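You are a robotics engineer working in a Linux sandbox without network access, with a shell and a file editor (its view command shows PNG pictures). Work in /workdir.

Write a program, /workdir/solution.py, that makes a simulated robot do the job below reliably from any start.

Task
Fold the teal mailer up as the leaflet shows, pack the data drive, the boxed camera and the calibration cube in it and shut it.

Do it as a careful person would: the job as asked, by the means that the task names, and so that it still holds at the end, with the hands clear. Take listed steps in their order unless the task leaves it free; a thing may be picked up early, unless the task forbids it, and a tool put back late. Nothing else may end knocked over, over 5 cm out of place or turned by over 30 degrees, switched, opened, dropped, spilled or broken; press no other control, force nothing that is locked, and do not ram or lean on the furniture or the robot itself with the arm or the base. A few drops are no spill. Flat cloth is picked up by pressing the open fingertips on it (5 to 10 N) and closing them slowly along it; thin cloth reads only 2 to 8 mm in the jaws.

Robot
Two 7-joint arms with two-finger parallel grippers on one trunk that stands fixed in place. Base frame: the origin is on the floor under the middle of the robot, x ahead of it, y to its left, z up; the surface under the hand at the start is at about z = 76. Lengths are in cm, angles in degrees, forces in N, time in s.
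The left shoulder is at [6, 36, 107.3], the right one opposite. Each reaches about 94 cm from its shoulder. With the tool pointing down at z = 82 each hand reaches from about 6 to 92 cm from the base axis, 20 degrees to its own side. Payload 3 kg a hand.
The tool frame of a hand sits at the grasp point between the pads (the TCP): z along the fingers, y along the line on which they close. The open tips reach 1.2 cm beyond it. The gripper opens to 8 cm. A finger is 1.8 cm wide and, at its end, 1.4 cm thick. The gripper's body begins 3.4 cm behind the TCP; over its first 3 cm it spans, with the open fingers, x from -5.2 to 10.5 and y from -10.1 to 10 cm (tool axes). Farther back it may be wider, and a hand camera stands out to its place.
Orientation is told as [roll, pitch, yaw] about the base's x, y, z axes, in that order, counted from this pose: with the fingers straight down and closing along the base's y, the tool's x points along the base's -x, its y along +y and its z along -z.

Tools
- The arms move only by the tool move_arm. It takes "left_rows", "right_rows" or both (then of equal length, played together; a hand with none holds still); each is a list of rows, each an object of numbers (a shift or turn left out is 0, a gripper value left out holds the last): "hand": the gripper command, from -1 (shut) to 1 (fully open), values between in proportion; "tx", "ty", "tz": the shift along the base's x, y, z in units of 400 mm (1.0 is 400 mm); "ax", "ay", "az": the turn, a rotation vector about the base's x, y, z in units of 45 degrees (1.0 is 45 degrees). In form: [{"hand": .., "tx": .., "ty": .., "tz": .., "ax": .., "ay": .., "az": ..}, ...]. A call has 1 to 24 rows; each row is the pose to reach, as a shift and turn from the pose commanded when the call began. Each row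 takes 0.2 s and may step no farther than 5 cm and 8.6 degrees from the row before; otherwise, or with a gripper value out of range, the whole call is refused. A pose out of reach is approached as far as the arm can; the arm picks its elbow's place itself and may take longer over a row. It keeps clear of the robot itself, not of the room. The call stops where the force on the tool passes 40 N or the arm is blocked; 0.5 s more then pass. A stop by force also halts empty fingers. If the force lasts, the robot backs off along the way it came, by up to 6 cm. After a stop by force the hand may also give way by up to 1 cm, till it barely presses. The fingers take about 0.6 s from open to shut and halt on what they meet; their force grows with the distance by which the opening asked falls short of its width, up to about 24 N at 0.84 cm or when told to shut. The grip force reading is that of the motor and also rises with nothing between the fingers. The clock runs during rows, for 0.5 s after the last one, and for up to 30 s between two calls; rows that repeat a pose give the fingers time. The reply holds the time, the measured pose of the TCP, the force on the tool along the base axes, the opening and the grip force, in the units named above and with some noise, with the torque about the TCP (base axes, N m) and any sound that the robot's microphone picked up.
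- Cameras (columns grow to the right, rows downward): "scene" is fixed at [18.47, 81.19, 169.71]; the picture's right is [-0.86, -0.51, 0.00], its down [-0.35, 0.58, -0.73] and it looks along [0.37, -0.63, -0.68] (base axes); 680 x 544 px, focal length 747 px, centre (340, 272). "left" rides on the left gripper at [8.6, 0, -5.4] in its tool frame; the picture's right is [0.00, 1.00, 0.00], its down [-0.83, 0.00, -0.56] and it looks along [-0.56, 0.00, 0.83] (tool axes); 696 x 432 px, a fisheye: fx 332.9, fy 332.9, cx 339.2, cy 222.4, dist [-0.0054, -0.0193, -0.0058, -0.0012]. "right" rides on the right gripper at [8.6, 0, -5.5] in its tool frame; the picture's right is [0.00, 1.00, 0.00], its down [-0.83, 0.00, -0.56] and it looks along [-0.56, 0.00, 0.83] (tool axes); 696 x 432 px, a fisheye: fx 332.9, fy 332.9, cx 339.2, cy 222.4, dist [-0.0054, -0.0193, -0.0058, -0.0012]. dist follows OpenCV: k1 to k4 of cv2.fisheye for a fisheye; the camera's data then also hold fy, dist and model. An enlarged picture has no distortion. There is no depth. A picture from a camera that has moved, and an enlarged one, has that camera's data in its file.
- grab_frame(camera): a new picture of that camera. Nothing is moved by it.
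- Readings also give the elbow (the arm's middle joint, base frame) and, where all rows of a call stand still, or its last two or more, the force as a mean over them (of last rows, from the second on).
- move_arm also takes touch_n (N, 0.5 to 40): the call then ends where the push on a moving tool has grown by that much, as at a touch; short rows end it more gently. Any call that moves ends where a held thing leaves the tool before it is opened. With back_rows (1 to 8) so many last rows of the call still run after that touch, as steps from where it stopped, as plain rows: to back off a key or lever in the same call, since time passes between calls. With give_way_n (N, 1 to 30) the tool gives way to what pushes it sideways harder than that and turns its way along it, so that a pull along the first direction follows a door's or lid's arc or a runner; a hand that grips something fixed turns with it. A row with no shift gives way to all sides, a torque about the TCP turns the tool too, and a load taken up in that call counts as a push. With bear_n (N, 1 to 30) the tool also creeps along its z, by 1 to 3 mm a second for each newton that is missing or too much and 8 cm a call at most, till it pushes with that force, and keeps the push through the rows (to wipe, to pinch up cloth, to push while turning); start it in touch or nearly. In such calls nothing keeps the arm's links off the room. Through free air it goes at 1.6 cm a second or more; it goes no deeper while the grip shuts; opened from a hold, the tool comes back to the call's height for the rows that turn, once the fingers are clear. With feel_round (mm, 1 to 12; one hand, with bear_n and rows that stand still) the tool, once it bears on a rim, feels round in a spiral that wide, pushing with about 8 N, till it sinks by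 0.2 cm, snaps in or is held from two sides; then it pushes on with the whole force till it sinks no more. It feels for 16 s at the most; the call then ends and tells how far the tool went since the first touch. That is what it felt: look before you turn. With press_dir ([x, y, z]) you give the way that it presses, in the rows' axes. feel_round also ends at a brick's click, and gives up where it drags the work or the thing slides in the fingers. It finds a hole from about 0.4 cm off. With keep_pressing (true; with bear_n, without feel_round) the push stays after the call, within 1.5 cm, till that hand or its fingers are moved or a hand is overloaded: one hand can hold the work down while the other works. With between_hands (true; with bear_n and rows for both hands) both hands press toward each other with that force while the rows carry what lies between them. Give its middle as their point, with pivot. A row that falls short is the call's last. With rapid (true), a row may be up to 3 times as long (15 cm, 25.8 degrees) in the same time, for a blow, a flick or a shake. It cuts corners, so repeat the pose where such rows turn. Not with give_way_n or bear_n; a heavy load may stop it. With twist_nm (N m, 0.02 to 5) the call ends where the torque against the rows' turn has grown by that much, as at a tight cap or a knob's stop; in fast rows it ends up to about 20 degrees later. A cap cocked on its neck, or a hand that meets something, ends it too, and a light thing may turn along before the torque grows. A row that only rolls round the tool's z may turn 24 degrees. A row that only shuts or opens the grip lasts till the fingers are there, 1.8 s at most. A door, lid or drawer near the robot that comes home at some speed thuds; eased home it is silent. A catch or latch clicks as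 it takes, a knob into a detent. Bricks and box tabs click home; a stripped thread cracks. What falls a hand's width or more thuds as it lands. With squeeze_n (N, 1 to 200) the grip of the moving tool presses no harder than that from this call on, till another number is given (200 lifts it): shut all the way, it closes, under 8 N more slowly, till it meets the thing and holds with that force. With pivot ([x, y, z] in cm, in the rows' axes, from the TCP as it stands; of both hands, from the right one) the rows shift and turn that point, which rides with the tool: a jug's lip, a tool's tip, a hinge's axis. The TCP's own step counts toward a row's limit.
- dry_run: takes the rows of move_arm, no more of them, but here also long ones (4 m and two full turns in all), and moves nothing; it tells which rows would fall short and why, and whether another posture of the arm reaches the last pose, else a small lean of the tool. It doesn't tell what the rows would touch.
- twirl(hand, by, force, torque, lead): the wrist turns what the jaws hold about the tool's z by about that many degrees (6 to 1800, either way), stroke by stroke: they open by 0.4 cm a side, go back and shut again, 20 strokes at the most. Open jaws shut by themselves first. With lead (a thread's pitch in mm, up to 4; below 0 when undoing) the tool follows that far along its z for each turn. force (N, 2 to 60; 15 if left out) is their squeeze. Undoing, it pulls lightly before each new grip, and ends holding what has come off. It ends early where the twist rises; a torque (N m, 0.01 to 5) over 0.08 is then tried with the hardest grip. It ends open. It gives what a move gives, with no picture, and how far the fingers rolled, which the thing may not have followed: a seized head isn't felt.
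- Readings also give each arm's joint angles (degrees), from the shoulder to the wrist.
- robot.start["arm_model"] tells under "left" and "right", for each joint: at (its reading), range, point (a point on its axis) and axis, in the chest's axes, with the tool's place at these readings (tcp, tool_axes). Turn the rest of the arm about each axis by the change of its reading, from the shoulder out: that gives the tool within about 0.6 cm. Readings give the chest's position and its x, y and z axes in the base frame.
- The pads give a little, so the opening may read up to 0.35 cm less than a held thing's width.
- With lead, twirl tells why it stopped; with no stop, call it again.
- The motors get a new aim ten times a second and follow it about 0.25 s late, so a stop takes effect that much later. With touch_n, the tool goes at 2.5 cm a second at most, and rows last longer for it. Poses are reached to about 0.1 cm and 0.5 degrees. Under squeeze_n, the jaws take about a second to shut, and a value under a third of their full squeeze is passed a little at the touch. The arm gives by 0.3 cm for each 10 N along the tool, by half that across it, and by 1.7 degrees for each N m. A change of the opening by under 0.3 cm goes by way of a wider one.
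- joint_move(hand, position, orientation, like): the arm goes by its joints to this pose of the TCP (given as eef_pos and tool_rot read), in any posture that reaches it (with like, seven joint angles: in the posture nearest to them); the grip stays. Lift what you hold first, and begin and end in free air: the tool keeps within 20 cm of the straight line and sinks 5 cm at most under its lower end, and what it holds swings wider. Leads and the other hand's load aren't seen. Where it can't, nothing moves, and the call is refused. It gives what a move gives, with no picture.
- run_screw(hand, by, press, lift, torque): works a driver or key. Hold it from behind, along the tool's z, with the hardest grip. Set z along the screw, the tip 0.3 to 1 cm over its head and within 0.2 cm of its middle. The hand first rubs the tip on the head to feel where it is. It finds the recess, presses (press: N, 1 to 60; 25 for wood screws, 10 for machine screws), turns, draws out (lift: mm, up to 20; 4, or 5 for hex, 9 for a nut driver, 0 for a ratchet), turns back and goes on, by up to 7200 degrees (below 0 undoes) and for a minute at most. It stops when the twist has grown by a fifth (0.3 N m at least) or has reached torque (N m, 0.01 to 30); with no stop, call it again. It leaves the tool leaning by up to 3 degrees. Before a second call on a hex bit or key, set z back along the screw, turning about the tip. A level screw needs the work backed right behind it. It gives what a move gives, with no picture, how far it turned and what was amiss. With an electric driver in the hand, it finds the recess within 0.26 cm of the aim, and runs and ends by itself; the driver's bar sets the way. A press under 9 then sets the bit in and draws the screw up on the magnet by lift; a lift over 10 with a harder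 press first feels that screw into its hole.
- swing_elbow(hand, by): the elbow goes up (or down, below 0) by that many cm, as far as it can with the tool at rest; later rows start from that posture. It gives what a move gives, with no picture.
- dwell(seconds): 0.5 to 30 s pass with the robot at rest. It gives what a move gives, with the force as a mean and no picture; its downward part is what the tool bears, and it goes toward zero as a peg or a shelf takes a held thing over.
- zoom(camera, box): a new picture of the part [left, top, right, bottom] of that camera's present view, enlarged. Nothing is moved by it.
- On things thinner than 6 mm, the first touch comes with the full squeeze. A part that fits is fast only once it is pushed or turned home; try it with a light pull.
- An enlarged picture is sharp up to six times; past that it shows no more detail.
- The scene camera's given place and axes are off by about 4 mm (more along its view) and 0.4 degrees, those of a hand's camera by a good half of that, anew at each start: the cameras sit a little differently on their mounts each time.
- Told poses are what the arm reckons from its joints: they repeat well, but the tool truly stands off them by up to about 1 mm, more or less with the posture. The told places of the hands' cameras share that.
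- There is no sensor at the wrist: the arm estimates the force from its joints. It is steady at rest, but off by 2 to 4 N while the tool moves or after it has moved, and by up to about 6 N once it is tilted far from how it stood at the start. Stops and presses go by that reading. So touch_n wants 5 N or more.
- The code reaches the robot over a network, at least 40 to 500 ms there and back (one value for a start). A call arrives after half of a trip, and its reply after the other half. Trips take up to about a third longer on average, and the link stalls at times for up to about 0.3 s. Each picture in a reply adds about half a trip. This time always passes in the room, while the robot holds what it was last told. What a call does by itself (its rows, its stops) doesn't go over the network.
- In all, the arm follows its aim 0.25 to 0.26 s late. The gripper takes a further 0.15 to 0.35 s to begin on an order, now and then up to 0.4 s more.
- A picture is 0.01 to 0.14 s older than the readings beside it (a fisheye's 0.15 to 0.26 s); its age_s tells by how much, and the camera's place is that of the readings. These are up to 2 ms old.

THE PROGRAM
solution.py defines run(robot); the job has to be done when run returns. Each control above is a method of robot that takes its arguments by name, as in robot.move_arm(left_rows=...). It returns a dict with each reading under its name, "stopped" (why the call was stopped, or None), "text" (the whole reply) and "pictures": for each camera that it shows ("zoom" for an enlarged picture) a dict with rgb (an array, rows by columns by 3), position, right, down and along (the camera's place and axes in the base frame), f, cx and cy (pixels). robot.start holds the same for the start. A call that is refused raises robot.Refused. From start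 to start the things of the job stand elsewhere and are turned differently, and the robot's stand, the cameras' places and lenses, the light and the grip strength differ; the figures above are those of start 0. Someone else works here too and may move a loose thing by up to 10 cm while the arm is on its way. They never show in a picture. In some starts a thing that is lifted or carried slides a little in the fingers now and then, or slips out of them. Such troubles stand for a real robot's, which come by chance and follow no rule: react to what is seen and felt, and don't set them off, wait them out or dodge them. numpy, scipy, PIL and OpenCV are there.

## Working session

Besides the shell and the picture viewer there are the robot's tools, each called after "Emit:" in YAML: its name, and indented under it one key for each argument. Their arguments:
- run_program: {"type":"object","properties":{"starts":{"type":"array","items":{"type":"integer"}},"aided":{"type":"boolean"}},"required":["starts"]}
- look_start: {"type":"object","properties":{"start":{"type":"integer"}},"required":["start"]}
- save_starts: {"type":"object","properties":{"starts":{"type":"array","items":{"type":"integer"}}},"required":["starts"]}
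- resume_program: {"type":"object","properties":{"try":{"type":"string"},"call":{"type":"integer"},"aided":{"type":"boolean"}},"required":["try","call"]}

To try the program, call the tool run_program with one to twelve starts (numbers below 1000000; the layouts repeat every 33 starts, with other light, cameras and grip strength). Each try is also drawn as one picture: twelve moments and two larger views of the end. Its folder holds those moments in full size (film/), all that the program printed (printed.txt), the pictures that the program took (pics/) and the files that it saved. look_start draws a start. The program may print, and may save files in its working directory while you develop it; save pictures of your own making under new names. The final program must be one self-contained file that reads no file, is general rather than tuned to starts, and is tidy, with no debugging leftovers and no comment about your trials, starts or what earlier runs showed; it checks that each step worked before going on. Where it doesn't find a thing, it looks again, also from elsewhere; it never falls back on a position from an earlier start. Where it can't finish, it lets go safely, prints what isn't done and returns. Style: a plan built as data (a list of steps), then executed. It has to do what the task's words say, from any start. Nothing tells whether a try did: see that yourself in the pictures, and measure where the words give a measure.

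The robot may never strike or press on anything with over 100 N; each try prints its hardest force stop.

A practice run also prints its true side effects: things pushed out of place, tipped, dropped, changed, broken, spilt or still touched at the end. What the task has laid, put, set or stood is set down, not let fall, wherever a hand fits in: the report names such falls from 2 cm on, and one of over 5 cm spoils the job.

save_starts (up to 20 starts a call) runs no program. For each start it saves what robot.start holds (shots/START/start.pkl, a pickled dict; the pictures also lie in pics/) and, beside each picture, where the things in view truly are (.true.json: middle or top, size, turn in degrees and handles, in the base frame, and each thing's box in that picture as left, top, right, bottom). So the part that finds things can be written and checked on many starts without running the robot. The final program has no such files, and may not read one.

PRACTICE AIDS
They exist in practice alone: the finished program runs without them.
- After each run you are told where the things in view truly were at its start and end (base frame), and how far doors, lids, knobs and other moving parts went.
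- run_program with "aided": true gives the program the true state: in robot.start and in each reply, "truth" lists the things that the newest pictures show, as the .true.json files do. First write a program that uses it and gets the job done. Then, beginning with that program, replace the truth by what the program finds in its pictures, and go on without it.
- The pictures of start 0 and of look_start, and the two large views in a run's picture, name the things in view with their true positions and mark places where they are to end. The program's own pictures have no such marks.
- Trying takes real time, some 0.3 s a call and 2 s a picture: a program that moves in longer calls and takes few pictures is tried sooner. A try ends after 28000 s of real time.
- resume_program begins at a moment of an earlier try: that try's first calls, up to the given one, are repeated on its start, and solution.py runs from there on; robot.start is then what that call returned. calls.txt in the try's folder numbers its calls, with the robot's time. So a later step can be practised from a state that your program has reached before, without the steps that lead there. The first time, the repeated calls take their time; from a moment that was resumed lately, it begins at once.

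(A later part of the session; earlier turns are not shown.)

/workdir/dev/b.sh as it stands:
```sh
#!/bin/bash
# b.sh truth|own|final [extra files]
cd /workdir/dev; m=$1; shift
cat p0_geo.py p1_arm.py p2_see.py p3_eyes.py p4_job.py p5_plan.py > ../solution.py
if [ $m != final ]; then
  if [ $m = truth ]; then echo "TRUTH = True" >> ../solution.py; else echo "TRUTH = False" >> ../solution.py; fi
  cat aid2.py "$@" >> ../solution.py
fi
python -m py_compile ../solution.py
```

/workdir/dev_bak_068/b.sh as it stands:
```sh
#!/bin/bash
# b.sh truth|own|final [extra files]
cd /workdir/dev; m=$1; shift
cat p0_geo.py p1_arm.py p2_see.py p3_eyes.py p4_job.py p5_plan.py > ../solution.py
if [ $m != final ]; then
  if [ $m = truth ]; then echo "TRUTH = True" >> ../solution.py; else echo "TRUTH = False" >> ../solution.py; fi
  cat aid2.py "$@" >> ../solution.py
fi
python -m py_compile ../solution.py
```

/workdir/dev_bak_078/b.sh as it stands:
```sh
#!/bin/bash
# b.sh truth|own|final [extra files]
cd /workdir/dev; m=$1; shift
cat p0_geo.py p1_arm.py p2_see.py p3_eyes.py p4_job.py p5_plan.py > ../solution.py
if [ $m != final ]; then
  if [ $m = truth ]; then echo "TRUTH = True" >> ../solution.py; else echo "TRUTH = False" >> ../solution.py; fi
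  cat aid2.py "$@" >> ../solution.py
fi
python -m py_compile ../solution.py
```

```bash
cd /workdir/runs; grep -n "stand the back wall" -A27 089_start279/log.txt | cut -c1-190; for s in 279 283 290; do echo == $s; grep -E "STAGED|>>|slide.*STOP|tilt[0-9]" 089_start$s/log.txt | grep -v "side_wall\|tip_base\|drag" | sed -E 's/\| F.*\| /| /' | cut -c1-130; done
```

```text
62:===== stand the back wall up
63-#68 167s back_wall L[22.2 3.2 13.2] F[0 0 1] g8.00 q6:73 R[-0.3 -18.3  1.6] F[-0 -2 21] g8.00 q6:48 | F?86 B?28 Lfe?-7 Rfe=-7 | d0.12,-0.06,-0.9
64-#69 172s back_wall L[-2.5 -0.8 20.9] F[2 1 0] g8.00 q6:68 R[-0.3 -18.3  1.6] F[1 3 19] g8.00 q6:48 | F=86 B?28 Lid=8 Lfe?-7 Rfe=-7 Ro=2 | d-0.10,-0.09,0.1 tilt4
65-#70 178s back_wall L[-0.1 -0.8 6.4] F[2 1 9] g7.94 q6:82 R[-0.3 -18.3  1.6] F[0 1 20] g8.00 q6:48 | F=86 B=141 Lid=5 Lfe?-7 Rfe=-7 Rbe=-8 | d-0.06,-0.08,-0.1
66-#71 180s back_wall L[-1 -0.8 5.5] F[6 0 18] g7.94 q6:72 R[-0.3 -18.3  1.6] F[3 3 20] g8.00 q6:47 | F=86 B=145 Lid=14 Lfe?-7 Rfe=-7 Rbe=-18 | d-0.06,-0.08,-0.1
67-#72 189s back_wall dwell R[-0.3 -18.3  1.6] F[2 3 21] g8.00 q6:47 | F=85 B=148 Lid=9 Lfe?-7 Rfe=-7 Rbe=-28 | d-0.14,-0.08,0.2
68-#73 195s back_wall L[-10.2 -0.9 18.2] F[1 0 0] g8.00 q6:75 R[-0.3 -18.3  1.6] F[1 -1 21] g8.00 q6:48 | F=85 B?148 Lid=4 Lfe?-7 Rfe=-7 Rbe=-13 | d-0.46,-0.08,1.0
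69-#74 199s back_wall L[6.4 0.1 27.9] F[0 1 0] g8.00 q6:77 R[-0.3 -18.3  1.6] F[2 -0 21] g8.00 q6:48 | F=85 B=88 Lfe?-7 Rfe=-7 Rbe=-13 | d-0.46,-0.08,1.0
70-#75 201s look L[3.1 11.5 37.8] F[1 1 0] g8.00 q6:89 R[-0.3 -18.3  1.6] F[-1 -1 20] g8.00 q6:48 | F=85 B=88 Lfe?-7 Rfe=-7 Rbe=-13 | d-0.46,-0.08,1.0
71----- True at [49.24  7.01] -0.2 err -0.07,0.06,-0.1 true F=85 B=88 Lfe?-7 Rfe=-7 Rbe=-13 || est F=85 B=87 Lid=4 Lfe=-6 Lbe=-12 Rfe=-6 Rbe=-12 []
72-===== fold the right back ear in
73-#77 204s unhold R[-0.1 -18.5  2.8] F[-0 -0 0] g8.00 q6:48 | F=85 B=88 Lfe?-7 Rfe=-7 Rbe=-13 | d0.07,-0.06,0.1
74-#78 205s unhold R[-0.1 -18.5  8.8] F[1 1 0] g8.00 q6:53 | F=85 B=88 Lfe?-7 Rfe=-7 Rbe=-13 | d0.07,-0.06,0.1
75-#79 207s unhold R[-1 -27.2 23.2] F[-0 -0 1] g8.00 q6:67 | F=85 B?88 Lfe?-7 Rfe=-7 Rbe=-13 | d0.06,-0.06,0.1
76-#80 210s unhold R[ 3 -11.4 38 ] F[-0 0 0] g8.00 q6:79 | F=85 B=88 Lfe=-7 Lbe=-13 Rfe=-7 Rbe=-13 | d0.09,-0.08,0.1
77-#83 215s press L[0.1 20.4 14.4] F[0 1 1] g8.00 q6:71 | F=85 B=88 Lfe=-7 Lbe=-13 Rfe?-7 Rbe?-13 | d0.03,-0.01,0.1
78-#84 216s press L[0.1 20.4 14.4] F[0 0 1] g8.00 q6:71 | F=85 B=88 Lfe=-7 Lbe=-13 Rfe?-7 Rbe?-13 | d0.03,-0.01,0.1
79-#86 219s press L[0 18.4 2.4] F[1 0 1] g8.00 q6:62 | F=85 B=88 Lfe=-7 Lbe=-13 Rfe?-7 Rbe?-13 | d0.03,-0.01,0.1
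80-#87 221s press L[0.1 18.4 1.6] F[-0 -0 2] g8.00 q6:62 | F=85 B=88 Lfe=-7 Lbe=-13 Rfe?-7 Rbe?-13 | d0.03,-0.01,0.1 STOP stopped in row 6 (left hand): the force on the tool changed by as mu
81-#88 223s press L[0.1 18.4 1.6] F[-3 2 18] g8.00 q6:62 | F=85 B=88 Lfe=-7 Lbe=-13 Rfe?-7 Rbe?-13 | d0.03,-0.01,0.1
82-#89 227s ear L[0.1 18.4 1.6] F[-3 3 21] g8.00 q6:61 R[ 5.7 -17.4 11 ] F[-1 -0 0] g8.00 q6:61 | F?85 B?88 Lfe=-7 Lbe=-13 Rfe?-7 Rbe=-13 | d0.02,0.00,0.1
83-#90 233s ear L[0.1 18.4 1.6] F[-2 2 20] g8.00 q6:61 R[1 -5.5 4 ] F[0 -2 1] g8.00 q6:57 | F=82 B=91 Lfe=-7 Lbe=-13 Rfe=-7 Rbe=85 | d0.02,-0.04,0.0
84-#91 237s ear L[0.1 18.4 1.6] F[-3 2 21] g8.00 q6:61 R[2.8 -0.9 3.9] F[-0 -1 1] g8.00 q6:61 cl6.6 | F=82 B=77 Lfe=-7 Lbe=-13 Rfe?-7 Rbe=153 | d0.02,-0.04,0.0
85-#92 243s ear dwell L[0.1 18.4 1.6] F[-3 2 21] g8.00 q6:61 cl6.6 | F=82 B=77 Lfe=-7 Lbe=-13 Rfe?-7 Rbe=153 | d0.02,-0.04,0.0
86-#93 248s ear L[0.1 18.4 1.6] F[-3 2 20] g8.00 q6:61 R[-1 -27.2 23.3] F[-0 1 1] g8.00 q6:82 | F=82 B=76 Lfe=-7 Lbe=-13 Rfe?-7 Rbe?153 | d0.02,-0.04,0.0
87-#94 251s look L[0.1 18.4 1.6] F[-2 2 21] g8.00 q6:61 R[ 3 -11.4 38 ] F[1 -1 2] g8.00 q6:90 | F=82 B=76 Lfe=-7 Lbe=-13 Rfe?-7 Rbe?153 | d0.02,-0.04,0.0
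88----- True at [49.24  6.96] -0.3 err 0.03,-0.02,-0.1 true F=82 B=76 Lfe=-7 Lbe=-13 Rfe?-7 Rbe?153 || est F=81 B=76 Lfe=-6 Lbe=-12 Rfe=-6 Rbe=89 []
89-===== fold the right front ear in
== 279
#69 172s back_wall L[-2.5 -0.8 20.9] F[2 1 0] g8.00 q6:68 R[-0.3 -18.3  1.6] F[1 3 19] g8.00 q6:48 | d-0.10,-0.09,0.1 tilt4
#152 416s latch L[0 8.9 3.8] F[0 -1 -3] g1.06 q6:57 cl4.2 | d0.03,0.01,0.2 tilt1
#153 417s latch L[0 9 3.7] F[0 -0 -3] g0.93 q6:57 cl4.3 | d0.03,0.01,0.2 tilt1
#154 419s latch L[0 8.9 3.8] F[0 0 -2] g0.96 q6:57 cl4.2 | d0.03,0.01,0.2 tilt1
#181 477s latch R[-0.1 -8.9 3.9] F[-0 3 -0] g1.28 q6:56 cl4.2 | d-0.02,-0.18,0.1 tilt1
#182 479s latch R[-0.1 -9  3.8] F[-1 -0 -1] g0.90 q6:56 cl4.2 | d-0.02,-0.08,-0.9 tilt1
#183 481s latch R[-0.1 -9  3.8] F[0 0 -1] g0.96 q6:56 cl4.4 | d-0.02,-0.08,0.1 tilt1
>> STAGED data drive [ -3.62 -12.76   0.9 ] tilt 0
#227 571s slide R[-3.5 -13.4  3.3] F[-0 -0 2] g0.00 q6:45 | d0.06,-0.04,-0.3 STOP stopped in row 13 (right hand): the force on the
>> STAGED data drive [ -1.05 -12.97   0.9 ] tilt 0
#258 638s slide R[-0.9 -14.6  3.3] F[-1 -1 1] g0.00 q6:42 | d0.07,-0.01,0.0 STOP stopped in row 13 (right hand): the force on the 
>> STAGED data drive [  1.5 -14.5   0.9] tilt 0
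#289 702s slide R[ 1.6 -14.7  3.3] F[-0 1 2] g0.00 q6:41 | d0.10,-0.02,0.1 STOP stopped in row 12 (right hand): the force on the t
>> STAGED boxed camera [ -2.94 -13.     1.3 ] tilt 0
#347 826s slide R[-2.8 -13.9  3.9] F[0 -1 2] g0.00 q6:69 | d0.02,0.01,-0.1 STOP stopped in row 14 (right hand): the force on the t
>> STAGED calibration cube [ -0.06 -12.63   1.4 ] tilt 0
#426 984s slide R[-0.5 -11  4.3] F[1 -2 3] g0.00 q6:43 | d0.00,0.04,0.1 STOP stopped in row 15 (right hand): the force on the tool
>> fold the left wing in: end of test
>> Not done: fold the left wing in; fold the right wing in; bend the tuck; shut the lid with the tuck inside
== 283
#70 146s back_wall L[-2.7 -0.8 20.9] F[2 -0 0] g8.00 q6:61 R[-0.1 -18.4  1.6] F[2 0 20] g7.99 q6:45 | d-0.10,-0.21,0.2 tilt2
#152 353s latch L[-0.1 8.9 3.8] F[-2 -4 -1] g1.27 q6:43 cl4.1 | d-0.05,0.12,0.4 tilt1
#153 354s latch L[-0.1 8.9 3.9] F[-0 -3 -2] g0.92 q6:44 cl4.0 | d0.05,0.02,0.4 tilt1
#154 356s latch L[-0.1 9  3.8] F[-1 -3 -2] g0.96 q6:43 cl4.1 | d0.05,0.02,0.4 tilt1
#180 403s latch R[-0.1 -9  3.9] F[1 -0 -0] g1.18 q6:55 cl4.3 | d-0.07,-0.14,-0.6 tilt1
#181 404s latch R[-0 -9.1 3.9] F[1 -0 -1] g0.92 q6:55 cl4.2 | d-0.07,-0.14,-0.6 tilt1
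#182 405s latch R[-0 -9 4] F[2 -3 -1] g0.98 q6:55 cl4.3 | d-0.07,-0.14,-0.6 tilt1
>> STAGED data drive [ -3.51 -14.03   0.9 ] tilt 0
#226 479s slide R[-3.4 -14.8  3.3] F[-1 0 1] g0.00 q6:43 | d0.07,-0.10,0.1 STOP stopped in row 13 (right hand): the force on the t
>> STAGED data drive [ -1.15 -12.91   0.9 ] tilt 0
#256 530s slide R[-1 -14.8  3.3] F[1 -2 1] g0.00 q6:41 | d0.08,-0.12,-0.1 STOP stopped in row 13 (right hand): the force on the to
>> STAGED data drive [  1.37 -14.63   0.9 ] tilt 0
#286 580s slide R[ 1.5 -14.8  3.3] F[1 -1 0] g0.00 q6:41 | d0.10,-0.11,-0.1 STOP stopped in row 12 (right hand): the force on the 
>> STAGED boxed camera [ -3.05 -12.96   1.3 ] tilt 0
#343 677s slide R[-2.8 -14.1  3.9] F[-1 -1 0] g0.00 q6:65 | d0.08,-0.13,-0.0 STOP stopped in row 13 (right hand): the force on the
>> STAGED calibration cube [ -0.1  -12.63   1.4 ] tilt 0
#422 804s slide R[-0.5 -11.2  4.3] F[-1 -2 1] g0.00 q6:46 | d0.07,-0.10,-0.0 STOP stopped in row 15 (right hand): the force on the
>> fold the left wing in: end of test
>> Not done: fold the left wing in; fold the right wing in; bend the tuck; shut the lid with the tuck inside
== 290
#70 156s back_wall L[-2.7 -0.7 20.8] F[-0 -0 -0] g7.99 q6:58 R[-0.4 -18.5  1.6] F[3 -0 20] g7.99 q6:50 | d-0.12,-0.04,-0.2 tilt3
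#152 383s latch L[-0.1 8.9 4 ] F[-0 0 -1] g0.99 q6:51 cl4.2 | d0.11,-0.03,0.1 tilt1 STOP stopped in row 1 (left hand): the held th
#153 384s latch L[-0.1 9  3.9] F[-0 -0 0] g0.99 q6:51 cl4.3 | d0.11,-0.03,0.1 tilt1
#154 385s latch L[-0.1 9  3.9] F[0 -0 -0] g0.92 q6:51 cl4.2 | d0.00,0.07,0.1 tilt1
#155 387s latch L[-0.1 9  3.9] F[0 -0 -0] g0.95 q6:51 cl4.2 | d0.00,0.07,0.1 tilt1
#182 441s latch R[-0.1 -9  3.9] F[3 -1 -0] g1.05 q6:57 cl4.3 | d0.04,-0.05,-0.2 tilt1
#183 442s latch R[-0.1 -9  3.9] F[2 -1 -0] g0.88 q6:58 cl4.3 | d0.04,-0.05,-0.2 tilt1
#184 443s latch R[-0.1 -9  3.9] F[2 -2 0] g0.95 q6:58 cl4.3 | d0.04,-0.05,-0.2 tilt1
#188 450s latch R[-0 -9  4.2] F[2 -0 1] g3.06 q6:57 cl4.3 | d0.04,-0.05,-0.2 tilt1
#189 451s latch R[-0 -9  4.1] F[2 -0 2] g3.06 q6:57 cl4.2 | d0.04,-0.05,-0.2 tilt1
#190 452s latch R[-0.1 -9.1 8.9] F[2 -2 1] g3.06 q6:60 cl4.5 | d0.04,-0.05,-0.2 tilt1
>> STAGED data drive [ -3.67 -13.68   0.9 ] tilt 0
#228 525s slide R[-3.8 -14.4  3.3] F[2 -0 3] g0.00 q6:41 | d0.02,0.03,-0.3 STOP stopped in row 12 (right hand): the force on the t
>> STAGED data drive [ -0.94 -12.73   0.9 ] tilt 0
#259 583s slide R[-0.8 -14.6  3.3] F[3 -0 2] g0.00 q6:41 | d0.06,-0.01,-0.4 STOP stopped in row 13 (right hand): the force on the 
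>> STAGED data drive [  1.58 -14.62   0.9 ] tilt 0
#289 640s slide R[ 1.6 -14.8  3.3] F[2 -0 4] g0.00 q6:42 | d0.05,-0.02,-0.4 STOP stopped in row 13 (right hand): the force on the 
>> STAGED boxed camera [ -2.91 -12.95   1.3 ] tilt 0
#346 750s slide R[-2.8 -14.1  3.8] F[2 -1 2] g0.00 q6:59 | d0.06,0.00,-0.1 STOP stopped in row 13 (right hand): the force on the t
>> STAGED calibration cube [ -0.02 -12.56   1.4 ] tilt 0
#425 891s slide R[-0.6 -11.2  4.3] F[3 -0 3] g0.00 q6:40 | d0.09,0.02,-0.2 STOP stopped in row 16 (right hand): the force on the t
>> pack the calibration cube: a finger met something beside the calibration cube
#449 938s slide R[-0.4 -15.4  4.3] F[3 -0 4] g0.00 q6:37 | d0.05,-0.02,-0.2 STOP stopped in row 13 (right hand): the force on the 
>> fold the left wing in: end of test
>> Not done: fold the left wing in; fold the right wing in; bend the tuck; shut the lid with the tuck inside
```

```bash
cd /workdir/dev; ./b.sh final; cp ../solution.py final_090.py; diff final_087.py final_090.py; awk 'length>120' ../solution.py | wc -l
```

```text
1361,1362c1361,1363
<         way = [self.aside(s), (shift(0, s * 3, 7) @ at(first), OPEN if end > 0 else 0.0)]
<         stroke = [shift(0, s * 3, 0) @ at(first)] + [at(angle) for angle in (first, *sweep(first, 160, 6))]
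---
>         entry = shift(1.4 * max(end, 0), s * 3, 0) @ at(first)      # wide of the ear's end
>         way = [self.aside(s), (shift(0, 0, 7) @ entry, OPEN if end > 0 else 0.0)]
>         stroke = [entry] + [at(angle) for angle in (first, *sweep(first, 160, 6))]
1478a1480
> PALM = grid((2.65, 0, -3.4), (1.96, 2, 0), (4, 5, 0))       # the underside of the gripper's body, in tool axes
1527c1529
<         hand = np.vstack([fingers, apply(tool, grid((2.65, 0, -3.4), (1.96, 2, 0), (4, 5, 0)))])
---
>         hand = np.vstack([fingers, apply(tool, PALM)])
1541a1544,1551
>     def fingers_on(self, item, pose, tilt):
>         """The shut fingertips on the item's top; the tool leans away from the box if it needs the room."""
>         upright = pose @ put(along_v(RIGHT, 0, -tilt), (0, 0, item.size[2] + HALF_PAD * sin(tilt)))
>         axis, tip = np.cross((0, 0, 1), (pose - self.frame)[:3, 3]), apply(upright, (0, 0, TIP))
>         spots = [shift(0, 0, HALF_PAD * sin(lean)) @ turn(axis / np.linalg.norm(axis), lean, tip) @ upright
>                  for lean in (0, 6, 12)]
>         return max(spots, key=lambda spot: min(0.9, self.clearance(item, apply(spot, PALM))))
> 
1563,1564c1573
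<                 top = pose @ rz(spin) @ put(along_v(RIGHT, 0, -tilt), (0, 0, item.size[2] + HALF_PAD * sin(tilt)))
<                 self.slide(RIGHT, top, way)
---
>                 self.slide(RIGHT, self.fingers_on(item, pose @ rz(spin), tilt), way)
0
```

Emit:
run_program:
  starts: [300,301,302,303,304,305,306,307,308,309,310,311]

```text
start 300: the program ran to its end; ended at 840 s after 392 calls; force stops 0; side effects: none; picture: runs/090_start300/film.png
truly, at the start (base frame, cm): teal mailer middle [58.6, 30.5, 76.1], turned -113.0 degrees; data drive middle [60.8, -16.6, 77.3], turned -29.0 degrees; teal mailer inside top [59.0, 30.4, 76.3], turned -113.0 degrees; boxed camera middle [64.0, -9.8, 77.7], turned -22.0 degrees; calibration cube middle [57.9, -23.0, 77.8], turned -13.0 degrees; post tray middle [60.8, -16.6, 76.6], turned -25.0 degrees; toy eggplant middle [82.2, -19.7, 77.6], turned -81.0 degrees; teal mailer front wall middle [50.8, 33.9, 76.1], turned to 0.0 degrees (shut 90.0, open 0.0); teal mailer back wall middle [66.5, 27.2, 76.1], turned to -0.0 degrees (shut 90.0, open 0.0); teal mailer right outer wall middle [53.8, 19.3, 76.1], turned to -0.0 degrees (shut 90.0, open 0.0); teal mailer right front ear middle [46.3, 23.3, 76.1], turned to -0.0 degrees (shut 90.0, open 0.0); teal mailer left front ear middle [55.4, 44.4, 76.1], turned to -0.0 degrees (shut 90.0, open 0.0); teal mailer left outer wall middle [63.4, 41.8, 76.1], turned to -0.0 degrees (shut 90.0, open 0.0); toy carrot middle [88.6, -27.9, 78.0], turned -20.0 degrees; teal mailer right wall top middle [52.5, 16.3, 76.1], turned to 0.0 degrees (shut 90.0, open 0.0); teal mailer right back ear middle [61.8, 16.7, 76.1], turned to 0.0 degrees (shut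 90.0, open 0.0)
truly, at the end (base frame, cm): teal mailer right wall top middle [52.1, 6.8, 82.0], turned to 82.6 degrees (shut 90.0, open 0.0); teal mailer left wall top middle [52.3, 24.8, 82.0], turned to 82.2 degrees (shut 90.0, open 0.0); teal mailer lid middle [52.2, 15.8, 81.7], turned to 91.0 degrees (shut 90.0, open 0.0); teal mailer right lid wing middle [52.1, 7.6, 79.6], turned to 89.7 degrees (shut 90.0, open 0.0); teal mailer left lid wing middle [52.3, 23.9, 79.6], turned to 91.8 degrees (shut 90.0, open 0.0); teal mailer right inner wall middle [52.1, 7.2, 79.2], turned to 96.6 degrees (shut 90.0, open 0.0); teal mailer left inner wall middle [52.3, 24.5, 79.2], turned to 97.1 degrees (shut 90.0, open 0.0); teal mailer right outer wall middle [52.1, 6.5, 79.1], turned to 89.6 degrees (shut 90.0, open 0.0); teal mailer left outer wall middle [52.3, 25.2, 79.1], turned to 89.6 degrees (shut 90.0, open 0.0); teal mailer back wall middle [57.8, 15.8, 79.1], turned to 91.3 degrees (shut 90.0, open 0.0); teal mailer tuck flap middle [46.8, 15.9, 78.9], turned to 88.5 degrees (shut 90.0, open 0.0); teal mailer front wall middle [46.5, 15.9, 79.0], turned to 88.3 degrees (shut 90.0, open 0.0); post tray middle [60.8, -16.6, 76.6], turned -25.0 degrees
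truly, parts that move: teal mailer front wall turns from 90 (shut) to 0 (open) degrees: 0 at the start, -0.8 to 145.1 on the way, 88.3 at the end; teal mailer back wall turns from 90 (shut) to 0 (open) degrees: -0 at the start, -0 to 148 on the way, 91.3 at the end; teal mailer right outer wall turns from 90 (shut) to 0 (open) degrees: -0 at the start, -0 to 90.5 on the way, 89.6 at the end; teal mailer right front ear turns from 90 (shut) to 0 (open) degrees: -0 at the start, -19.4 to 160.7 on the way, 89.5 at the end; teal mailer left front ear turns from 90 (shut) to 0 (open) degrees: -0 at the start, -19.4 to 161.4 on the way, 89.8 at the end; teal mailer left outer wall turns from 90 (shut) to 0 (open) degrees: -0 at the start, -0.5 to 90.6 on the way, 89.6 at the end; teal mailer right wall top turns from 90 (shut) to 0 (open) degrees: 0 at the start, -0.4 to 82.6 on the way, 82.6 at the end; teal mailer right back ear turns from 90 (shut) to 0 (open) degrees: 0 at the start, -27.8 to 152.1 on the way, 89.5 at the end
pack the data drive: stopped in row 2 (right hand): the held thing left the tool; the commanded pose is now the measured one
The mailer is folded, packed and shut.

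start 301: the program ran to its end; ended at 835 s after 381 calls; force stops 0; side effects: none; picture: runs/090_start301/film.png
truly, at the start (base frame, cm): teal mailer middle [55.7, 29.5, 76.1], turned -89.0 degrees; data drive middle [57.7, -11.4, 77.3], turned -140.0 degrees; teal mailer inside top [56.1, 29.5, 76.3], turned -89.0 degrees; boxed camera middle [62.9, -16.8, 77.7], turned -133.0 degrees; calibration cube middle [52.9, -6.4, 77.8], turned -124.0 degrees; post tray middle [57.7, -11.4, 76.6], turned -136.0 degrees; teal mailer front wall middle [47.1, 29.4, 76.1], turned to 0.0 degrees (shut 90.0, open 0.0); teal mailer back wall middle [64.2, 29.6, 76.1], turned to -0.0 degrees (shut 90.0, open 0.0); teal mailer left outer wall middle [55.5, 41.7, 76.1], turned to -0.0 degrees (shut 90.0, open 0.0); teal mailer left front ear middle [47.1, 40.8, 76.1], turned to -0.0 degrees (shut 90.0, open 0.0); teal mailer left back ear middle [63.9, 41.1, 76.1], turned to 0.0 degrees (shut 90.0, open 0.0); teal mailer left wall top middle [55.4, 45.0, 76.1], turned to 0.0 degrees (shut 90.0, open 0.0); teal mailer right outer wall middle [55.9, 17.2, 76.1], turned to -0.0 degrees (shut 90.0, open 0.0); teal mailer right front ear middle [47.4, 17.9, 76.1], turned to -0.0 degrees (shut 90.0, open 0.0); teal mailer right back ear middle [64.3, 18.1, 76.1], turned to 0.0 degrees (shut 90.0, open 0.0); teal mailer left inner wall middle [55.4, 48.2, 76.1], turned to 0.0 degrees (shut 90.0, open 0.0)
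truly, at the end (base frame, cm): teal mailer right wall top middle [54.9, 8.8, 82.0], turned to 81.6 degrees (shut 90.0, open 0.0); teal mailer left wall top middle [55.0, 26.8, 82.0], turned to 88.5 degrees (shut 90.0, open 0.0); teal mailer lid middle [55.0, 17.8, 81.7], turned to 91.1 degrees (shut 90.0, open 0.0); teal mailer right lid wing middle [55.0, 9.7, 79.6], turned to 91.3 degrees (shut 90.0, open 0.0); teal mailer left lid wing middle [55.0, 26.0, 79.6], turned to 91.4 degrees (shut 90.0, open 0.0); teal mailer right inner wall middle [54.9, 9.2, 79.2], turned to 97.6 degrees (shut 90.0, open 0.0); teal mailer left outer wall middle [55.0, 27.2, 79.1], turned to 89.5 degrees (shut 90.0, open 0.0); teal mailer right outer wall middle [54.9, 8.5, 79.1], turned to 89.6 degrees (shut 90.0, open 0.0); teal mailer left inner wall middle [55.0, 26.4, 79.1], turned to 90.8 degrees (shut 90.0, open 0.0); teal mailer back wall middle [60.5, 17.8, 79.1], turned to 91.3 degrees (shut 90.0, open 0.0); teal mailer front wall middle [49.2, 17.8, 79.0], turned to 88.7 degrees (shut 90.0, open 0.0); post tray middle [57.7, -11.4, 76.6], turned -136.0 degrees
truly, parts that move: teal mailer front wall turns from 90 (shut) to 0 (open) degrees: 0 at the start, 0 to 143.5 on the way, 88.7 at the end; teal mailer back wall turns from 90 (shut) to 0 (open) degrees: -0 at the start, -0 to 148 on the way, 91.3 at the end; teal mailer left outer wall turns from 90 (shut) to 0 (open) degrees: -0 at the start, -0.2 to 90.5 on the way, 89.5 at the end; teal mailer left front ear turns from 90 (shut) to 0 (open) degrees: -0 at the start, -14.9 to 158.4 on the way, 89.9 at the end; teal mailer left back ear turns from 90 (shut) to 0 (open) degrees: 0 at the start, -13.2 to 161.1 on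 the way, 90.1 at the end; teal mailer left wall top turns from 90 (shut) to 0 (open) degrees: 0 at the start, -0.4 to 89.2 on the way, 88.5 at the end; teal mailer right outer wall turns from 90 (shut) to 0 (open) degrees: -0 at the start, -0 to 90.5 on the way, 89.6 at the end; teal mailer right front ear turns from 90 (shut) to 0 (open) degrees: -0 at the start, -14.9 to 162.1 on the way, 89.5 at the end
The mailer is folded, packed and shut.

start 302: the program ran to its end; ended at 786 s after 372 calls; force stops 0; side effects: none; picture: runs/090_start302/film.png
truly, at the start (base frame, cm): teal mailer middle [54.7, 12.2, 76.1], turned -120.0 degrees; data drive middle [58.0, -28.7, 77.3], turned -27.0 degrees; teal mailer inside top [55.1, 12.0, 76.3], turned -120.0 degrees; boxed camera middle [60.9, -21.8, 77.7], turned -20.0 degrees; calibration cube middle [55.2, -35.1, 77.8], turned -11.0 degrees; teal mailer back wall middle [62.1, 7.9, 76.1], turned to -0.0 degrees (shut 90.0, open 0.0); teal mailer left outer wall middle [60.9, 22.8, 76.1], turned to -0.0 degrees (shut 90.0, open 0.0); teal mailer left back ear middle [67.8, 17.9, 76.1], turned to 0.0 degrees (shut 90.0, open 0.0); teal mailer left wall top middle [62.5, 25.6, 76.1], turned to 0.0 degrees (shut 90.0, open 0.0); teal mailer front wall middle [47.4, 16.5, 76.1], turned to 0.0 degrees (shut 90.0, open 0.0); teal mailer left front ear middle [53.2, 26.3, 76.1], turned to -0.0 degrees (shut 90.0, open 0.0); teal mailer lid middle [69.4, 3.7, 76.1], turned to -0.0 degrees (shut 90.0, open 0.0); teal mailer left inner wall middle [64.1, 28.3, 76.1], turned to 0.0 degrees (shut 90.0, open 0.0); teal mailer left lid wing middle [74.6, 12.5, 76.1], turned to 0.0 degrees (shut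 90.0, open 0.0); teal mailer right back ear middle [56.2, -2.0, 76.1], turned to 0.0 degrees (shut 90.0, open 0.0); teal mailer right outer wall middle [48.6, 1.6, 76.1], turned to -0.0 degrees (shut 90.0, open 0.0)
truly, at the end (base frame, cm): teal mailer right wall top middle [53.2, 0.1, 82.0], turned to 84.6 degrees (shut 90.0, open 0.0); teal mailer left wall top middle [53.3, 18.1, 82.0], turned to 82.5 degrees (shut 90.0, open 0.0); teal mailer lid middle [53.3, 9.1, 81.7], turned to 90.8 degrees (shut 90.0, open 0.0); teal mailer right lid wing middle [53.2, 1.0, 79.6], turned to 91.0 degrees (shut 90.0, open 0.0); teal mailer left lid wing middle [53.3, 17.3, 79.6], turned to 91.7 degrees (shut 90.0, open 0.0); teal mailer right inner wall middle [53.2, 0.5, 79.2], turned to 94.6 degrees (shut 90.0, open 0.0); teal mailer left inner wall middle [53.3, 17.8, 79.2], turned to 96.7 degrees (shut 90.0, open 0.0); teal mailer right outer wall middle [53.2, -0.2, 79.1], turned to 89.5 degrees (shut 90.0, open 0.0); teal mailer left outer wall middle [53.3, 18.5, 79.1], turned to 89.6 degrees (shut 90.0, open 0.0); teal mailer back wall middle [58.9, 9.1, 79.1], turned to 91.3 degrees (shut 90.0, open 0.0); teal mailer tuck flap middle [47.9, 9.2, 79.0], turned to 88.7 degrees (shut 90.0, open 0.0); teal mailer front wall middle [47.5, 9.2, 79.0], turned to 88.1 degrees (shut 90.0, open 0.0)
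truly, parts that move: teal mailer back wall turns from 90 (shut) to 0 (open) degrees: -0 at the start, -0 to 147.5 on the way, 91.3 at the end; teal mailer left outer wall turns from 90 (shut) to 0 (open) degrees: -0 at the start, -0 to 90.6 on the way, 89.6 at the end; teal mailer left back ear turns from 90 (shut) to 0 (open) degrees: 0 at the start, -12.8 to 160.1 on the way, 90 at the end; teal mailer left wall top turns from 90 (shut) to 0 (open) degrees: 0 at the start, -0.4 to 82.6 on the way, 82.5 at the end; teal mailer front wall turns from 90 (shut) to 0 (open) degrees: 0 at the start, 0 to 146 on the way, 88.1 at the end; teal mailer left front ear turns from 90 (shut) to 0 (open) degrees: -0 at the start, -22 to 162.4 on the way, 89.9 at the end; teal mailer lid turns from 90 (shut) to 0 (open) degrees: -0 at the start, -2.1 to 90.8 on the way, 90.8 at the end; teal mailer left inner wall turns from 90 (shut) to 0 (open) degrees: 0 at the start, 0 to 110.1 on the way, 96.7 at the end
pack the boxed camera: stopped in row 3 (right hand): the held thing left the tool; the commanded pose is now the measured one
The mailer is folded, packed and shut.

start 303: the program ran to its end; ended at 729 s after 349 calls; force stops 0; side effects: none; picture: runs/090_start303/film.png
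truly, at the start (base frame, cm): teal mailer middle [43.4, 12.4, 76.1], turned -85.0 degrees; data drive middle [53.1, -28.2, 77.3], turned 97.0 degrees; teal mailer inside top [43.8, 12.4, 76.3], turned -85.0 degrees; boxed camera middle [45.7, -29.7, 77.7], turned 104.0 degrees; calibration cube middle [59.9, -26.9, 77.8], turned 113.0 degrees; post tray middle [53.1, -28.2, 76.6], turned 101.0 degrees; teal mailer lid middle [60.3, 13.7, 76.1], turned to -0.0 degrees (shut 90.0, open 0.0); teal mailer tuck flap middle [68.3, 14.4, 76.1], turned to -0.0 degrees (shut 90.0, open 0.0); teal mailer right lid wing middle [61.3, 3.5, 76.1], turned to 0.0 degrees (shut 90.0, open 0.0); teal mailer back wall middle [52.0, 13.1, 76.1], turned to -0.0 degrees (shut 90.0, open 0.0); toy eggplant middle [72.2, -34.7, 77.6], turned -81.0 degrees; teal mailer left lid wing middle [59.6, 24.0, 76.1], turned to 0.0 degrees (shut 90.0, open 0.0); teal mailer right back ear middle [52.8, 1.6, 76.1], turned to 0.0 degrees (shut 90.0, open 0.0); teal mailer left back ear middle [50.9, 24.5, 76.1], turned to 0.0 degrees (shut 90.0, open 0.0); mailer leaflet middle [91.6, 9.8, 89.3], turned -103.0 degrees; teal mailer right outer wall middle [44.4, 0.2, 76.1], turned to -0.0 degrees (shut 90.0, open 0.0)
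truly, at the end (base frame, cm): teal mailer right wall top middle [53.1, 1.1, 82.0], turned to 85.1 degrees (shut 90.0, open 0.0); teal mailer left wall top middle [53.1, 19.1, 82.0], turned to 87.9 degrees (shut 90.0, open 0.0); teal mailer lid middle [53.1, 10.1, 81.7], turned to 90.9 degrees (shut 90.0, open 0.0); teal mailer right lid wing middle [53.1, 1.9, 79.6], turned to 91.1 degrees (shut 90.0, open 0.0); teal mailer left lid wing middle [53.1, 18.3, 79.6], turned to 89.4 degrees (shut 90.0, open 0.0); teal mailer right inner wall middle [53.1, 1.5, 79.2], turned to 94.1 degrees (shut 90.0, open 0.0); teal mailer right outer wall middle [53.1, 0.8, 79.1], turned to 89.5 degrees (shut 90.0, open 0.0); teal mailer left inner wall middle [53.1, 18.7, 79.1], turned to 91.4 degrees (shut 90.0, open 0.0); teal mailer left outer wall middle [53.1, 19.5, 79.1], turned to 89.5 degrees (shut 90.0, open 0.0); teal mailer back wall middle [58.7, 10.1, 79.1], turned to 91.3 degrees (shut 90.0, open 0.0); teal mailer tuck flap middle [47.7, 10.1, 79.0], turned to 88.6 degrees (shut 90.0, open 0.0); teal mailer front wall middle [47.4, 10.1, 79.0], turned to 88.5 degrees (shut 90.0, open 0.0)
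truly, parts that move: teal mailer lid turns from 90 (shut) to 0 (open) degrees: -0 at the start, -2.5 to 91 on the way, 90.9 at the end; teal mailer tuck flap turns from 90 (shut) to 0 (open) degrees: -0 at the start, -0.3 to 106.1 on the way, 88.6 at the end; teal mailer right lid wing turns from 90 (shut) to 0 (open) degrees: 0 at the start, 0 to 157.7 on the way, 91.1 at the end; teal mailer back wall turns from 90 (shut) to 0 (open) degrees: -0 at the start, -0 to 148.2 on the way, 91.3 at the end; teal mailer left lid wing turns from 90 (shut) to 0 (open) degrees: 0 at the start, 0 to 158.9 on the way, 89.4 at the end; teal mailer right back ear turns from 90 (shut) to 0 (open) degrees: 0 at the start, -27.8 to 153.1 on the way, 89.5 at the end; teal mailer left back ear turns from 90 (shut) to 0 (open) degrees: 0 at the start, -13.3 to 159.1 on the way, 89.7 at the end; teal mailer right outer wall turns from 90 (shut) to 0 (open) degrees: -0 at the start, -0.1 to 90.5 on the way, 89.5 at the end
The mailer is folded, packed and shut.

start 304: the program ran to its end; ended at 734 s after 348 calls; force stops 0; side effects: none; picture: runs/090_start304/film.png
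truly, at the start (base frame, cm): teal mailer middle [61.5, 12.9, 76.1], turned -115.0 degrees; data drive middle [63.5, -24.6, 77.3], turned -158.0 degrees; teal mailer inside top [61.9, 12.7, 76.3], turned -115.0 degrees; boxed camera middle [66.8, -31.4, 77.7], turned -151.0 degrees; calibration cube middle [60.5, -18.3, 77.8], turned -142.0 degrees; teal mailer front wall middle [53.8, 16.5, 76.1], turned to 0.0 degrees (shut 90.0, open 0.0); teal mailer back wall middle [69.3, 9.2, 76.1], turned to -0.0 degrees (shut 90.0, open 0.0); teal mailer left outer wall middle [66.7, 24.0, 76.1], turned to -0.0 degrees (shut 90.0, open 0.0); teal mailer left front ear middle [58.7, 26.8, 76.1], turned to -0.0 degrees (shut 90.0, open 0.0); teal mailer right outer wall middle [56.4, 1.8, 76.1], turned to -0.0 degrees (shut 90.0, open 0.0); teal mailer right front ear middle [49.1, 6.0, 76.1], turned to -0.0 degrees (shut 90.0, open 0.0); post tray middle [63.5, -24.6, 76.6], turned -154.0 degrees; teal mailer left wall top middle [68.1, 26.9, 76.1], turned to 0.0 degrees (shut 90.0, open 0.0); teal mailer left back ear middle [74.0, 19.7, 76.1], turned to 0.0 degrees (shut 90.0, open 0.0); teal mailer right wall top middle [55.0, -1.2, 76.1], turned to 0.0 degrees (shut 90.0, open 0.0); teal mailer right back ear middle [64.3, -1.1, 76.1], turned to 0.0 degrees (shut 90.0, open 0.0)
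truly, at the end (base frame, cm): teal mailer right wall top middle [53.4, 1.1, 82.0], turned to 84.8 degrees (shut 90.0, open 0.0); teal mailer left wall top middle [53.7, 19.2, 82.0], turned to 84.7 degrees (shut 90.0, open 0.0); teal mailer lid middle [53.6, 10.1, 81.8], turned to 90.3 degrees (shut 90.0, open 0.0); teal mailer right lid wing middle [53.4, 2.0, 79.7], turned to 91.0 degrees (shut 90.0, open 0.0); teal mailer left lid wing middle [53.7, 18.3, 79.7], turned to 91.1 degrees (shut 90.0, open 0.0); teal mailer right inner wall middle [53.4, 1.5, 79.2], turned to 94.5 degrees (shut 90.0, open 0.0); teal mailer right outer wall middle [53.4, 0.8, 79.1], turned to 89.5 degrees (shut 90.0, open 0.0); teal mailer left inner wall middle [53.7, 18.8, 79.2], turned to 94.6 degrees (shut 90.0, open 0.0); teal mailer left outer wall middle [53.7, 19.5, 79.1], turned to 89.5 degrees (shut 90.0, open 0.0); teal mailer back wall middle [59.2, 10.1, 79.1], turned to 91.3 degrees (shut 90.0, open 0.0); teal mailer tuck flap middle [48.2, 10.2, 79.1], turned to 89.3 degrees (shut 90.0, open 0.0); teal mailer front wall middle [47.8, 10.2, 79.0], turned to 88.4 degrees (shut 90.0, open 0.0); post tray middle [63.5, -24.6, 76.6], turned -154.0 degrees
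truly, parts that move: teal mailer front wall turns from 90 (shut) to 0 (open) degrees: 0 at the start, 0 to 145.1 on the way, 88.4 at the end; teal mailer back wall turns from 90 (shut) to 0 (open) degrees: -0 at the start, -0 to 148.2 on the way, 91.3 at the end; teal mailer left outer wall turns from 90 (shut) to 0 (open) degrees: -0 at the start, -0 to 90.6 on the way, 89.5 at the end; teal mailer left front ear turns from 90 (shut) to 0 (open) degrees: -0 at the start, -19.6 to 162.4 on the way, 89.7 at the end; teal mailer right outer wall turns from 90 (shut) to 0 (open) degrees: -0 at the start, -0 to 90.5 on the way, 89.5 at the end; teal mailer right front ear turns from 90 (shut) to 0 (open) degrees: -0 at the start, -19.6 to 162.3 on the way, 89.5 at the end; teal mailer left wall top turns from 90 (shut) to 0 (open) degrees: 0 at the start, -0.3 to 84.7 on the way, 84.7 at the end; teal mailer left back ear turns from 90 (shut) to 0 (open) degrees: 0 at the start, -13.5 to 158.2 on the way, 89.5 at the end
The mailer is folded, packed and shut.

start 305: the program ran to its end; ended at 778 s after 350 calls; force stops 0; side effects: none; picture: runs/090_start305/film.png
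truly, at the start (base frame, cm): teal mailer middle [53.8, 16.0, 76.1], turned -95.0 degrees; data drive middle [58.9, -22.1, 77.3], turned 100.0 degrees; teal mailer inside top [54.2, 16.0, 76.3], turned -95.0 degrees; boxed camera middle [51.6, -23.9, 77.7], turned 107.0 degrees; calibration cube middle [65.7, -20.4, 77.8], turned 116.0 degrees; teal mailer left outer wall middle [54.9, 28.2, 76.1], turned to -0.0 degrees (shut 90.0, open 0.0); teal mailer left back ear middle [63.2, 26.7, 76.1], turned to 0.0 degrees (shut 90.0, open 0.0); teal mailer left wall top middle [55.2, 31.4, 76.1], turned to 0.0 degrees (shut 90.0, open 0.0); teal mailer left inner wall middle [55.5, 34.6, 76.1], turned to 0.0 degrees (shut 90.0, open 0.0); teal mailer left front ear middle [46.4, 28.2, 76.1], turned to -0.0 degrees (shut 90.0, open 0.0); teal mailer back wall middle [62.3, 15.2, 76.1], turned to -0.0 degrees (shut 90.0, open 0.0); teal mailer left lid wing middle [71.7, 24.8, 76.1], turned to 0.0 degrees (shut 90.0, open 0.0); teal mailer front wall middle [45.3, 16.8, 76.1], turned to 0.0 degrees (shut 90.0, open 0.0); teal mailer lid middle [70.7, 14.5, 76.1], turned to -0.0 degrees (shut 90.0, open 0.0); post tray middle [58.9, -22.1, 76.6], turned 104.0 degrees; teal mailer right back ear middle [61.1, 3.8, 76.1], turned to 0.0 degrees (shut 90.0, open 0.0)
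truly, at the end (base frame, cm): teal mailer right wall top middle [53.2, -0.1, 82.0], turned to 83.6 degrees (shut 90.0, open 0.0); teal mailer left wall top middle [53.2, 17.9, 82.0], turned to 82.2 degrees (shut 90.0, open 0.0); teal mailer lid middle [53.2, 8.9, 81.7], turned to 91.1 degrees (shut 90.0, open 0.0); teal mailer right lid wing middle [53.2, 0.8, 79.6], turned to 91.3 degrees (shut 90.0, open 0.0); teal mailer left lid wing middle [53.2, 17.1, 79.6], turned to 91.4 degrees (shut 90.0, open 0.0); teal mailer right inner wall middle [53.2, 0.3, 79.2], turned to 95.7 degrees (shut 90.0, open 0.0); teal mailer left inner wall middle [53.2, 17.5, 79.2], turned to 97.0 degrees (shut 90.0, open 0.0); teal mailer right outer wall middle [53.2, -0.4, 79.1], turned to 89.5 degrees (shut 90.0, open 0.0); teal mailer left outer wall middle [53.2, 18.3, 79.1], turned to 89.6 degrees (shut 90.0, open 0.0); teal mailer back wall middle [58.7, 8.9, 79.1], turned to 91.3 degrees (shut 90.0, open 0.0); teal mailer front wall middle [47.4, 8.9, 79.0], turned to 88.4 degrees (shut 90.0, open 0.0); teal mailer tuck flap middle [47.8, 8.9, 78.9], turned to 88.5 degrees (shut 90.0, open 0.0); post tray middle [58.9, -22.1, 76.6], turned 104.0 degrees
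truly, parts that move: teal mailer left outer wall turns from 90 (shut) to 0 (open) degrees: -0 at the start, -0 to 90.6 on the way, 89.6 at the end; teal mailer left back ear turns from 90 (shut) to 0 (open) degrees: 0 at the start, -13.3 to 158.2 on the way, 89.8 at the end; teal mailer left wall top turns from 90 (shut) to 0 (open) degrees: 0 at the start, -0.4 to 82.3 on the way, 82.2 at the end; teal mailer left inner wall turns from 90 (shut) to 0 (open) degrees: 0 at the start, 0 to 108.4 on the way, 97 at the end; teal mailer left front ear turns from 90 (shut) to 0 (open) degrees: -0 at the start, -19.2 to 161.9 on the way, 89.8 at the end; teal mailer back wall turns from 90 (shut) to 0 (open) degrees: -0 at the start, -0 to 148.1 on the way, 91.3 at the end; teal mailer left lid wing turns from 90 (shut) to 0 (open) degrees: 0 at the start, 0 to 158.1 on the way, 91.4 at the end; teal mailer front wall turns from 90 (shut) to 0 (open) degrees: 0 at the start, 0 to 145 on the way, 88.4 at the end
The mailer is folded, packed and shut.

start 306: the program ran to its end; ended at 886 s after 402 calls; force stops 0; side effects: none; picture: runs/090_start306/film.png
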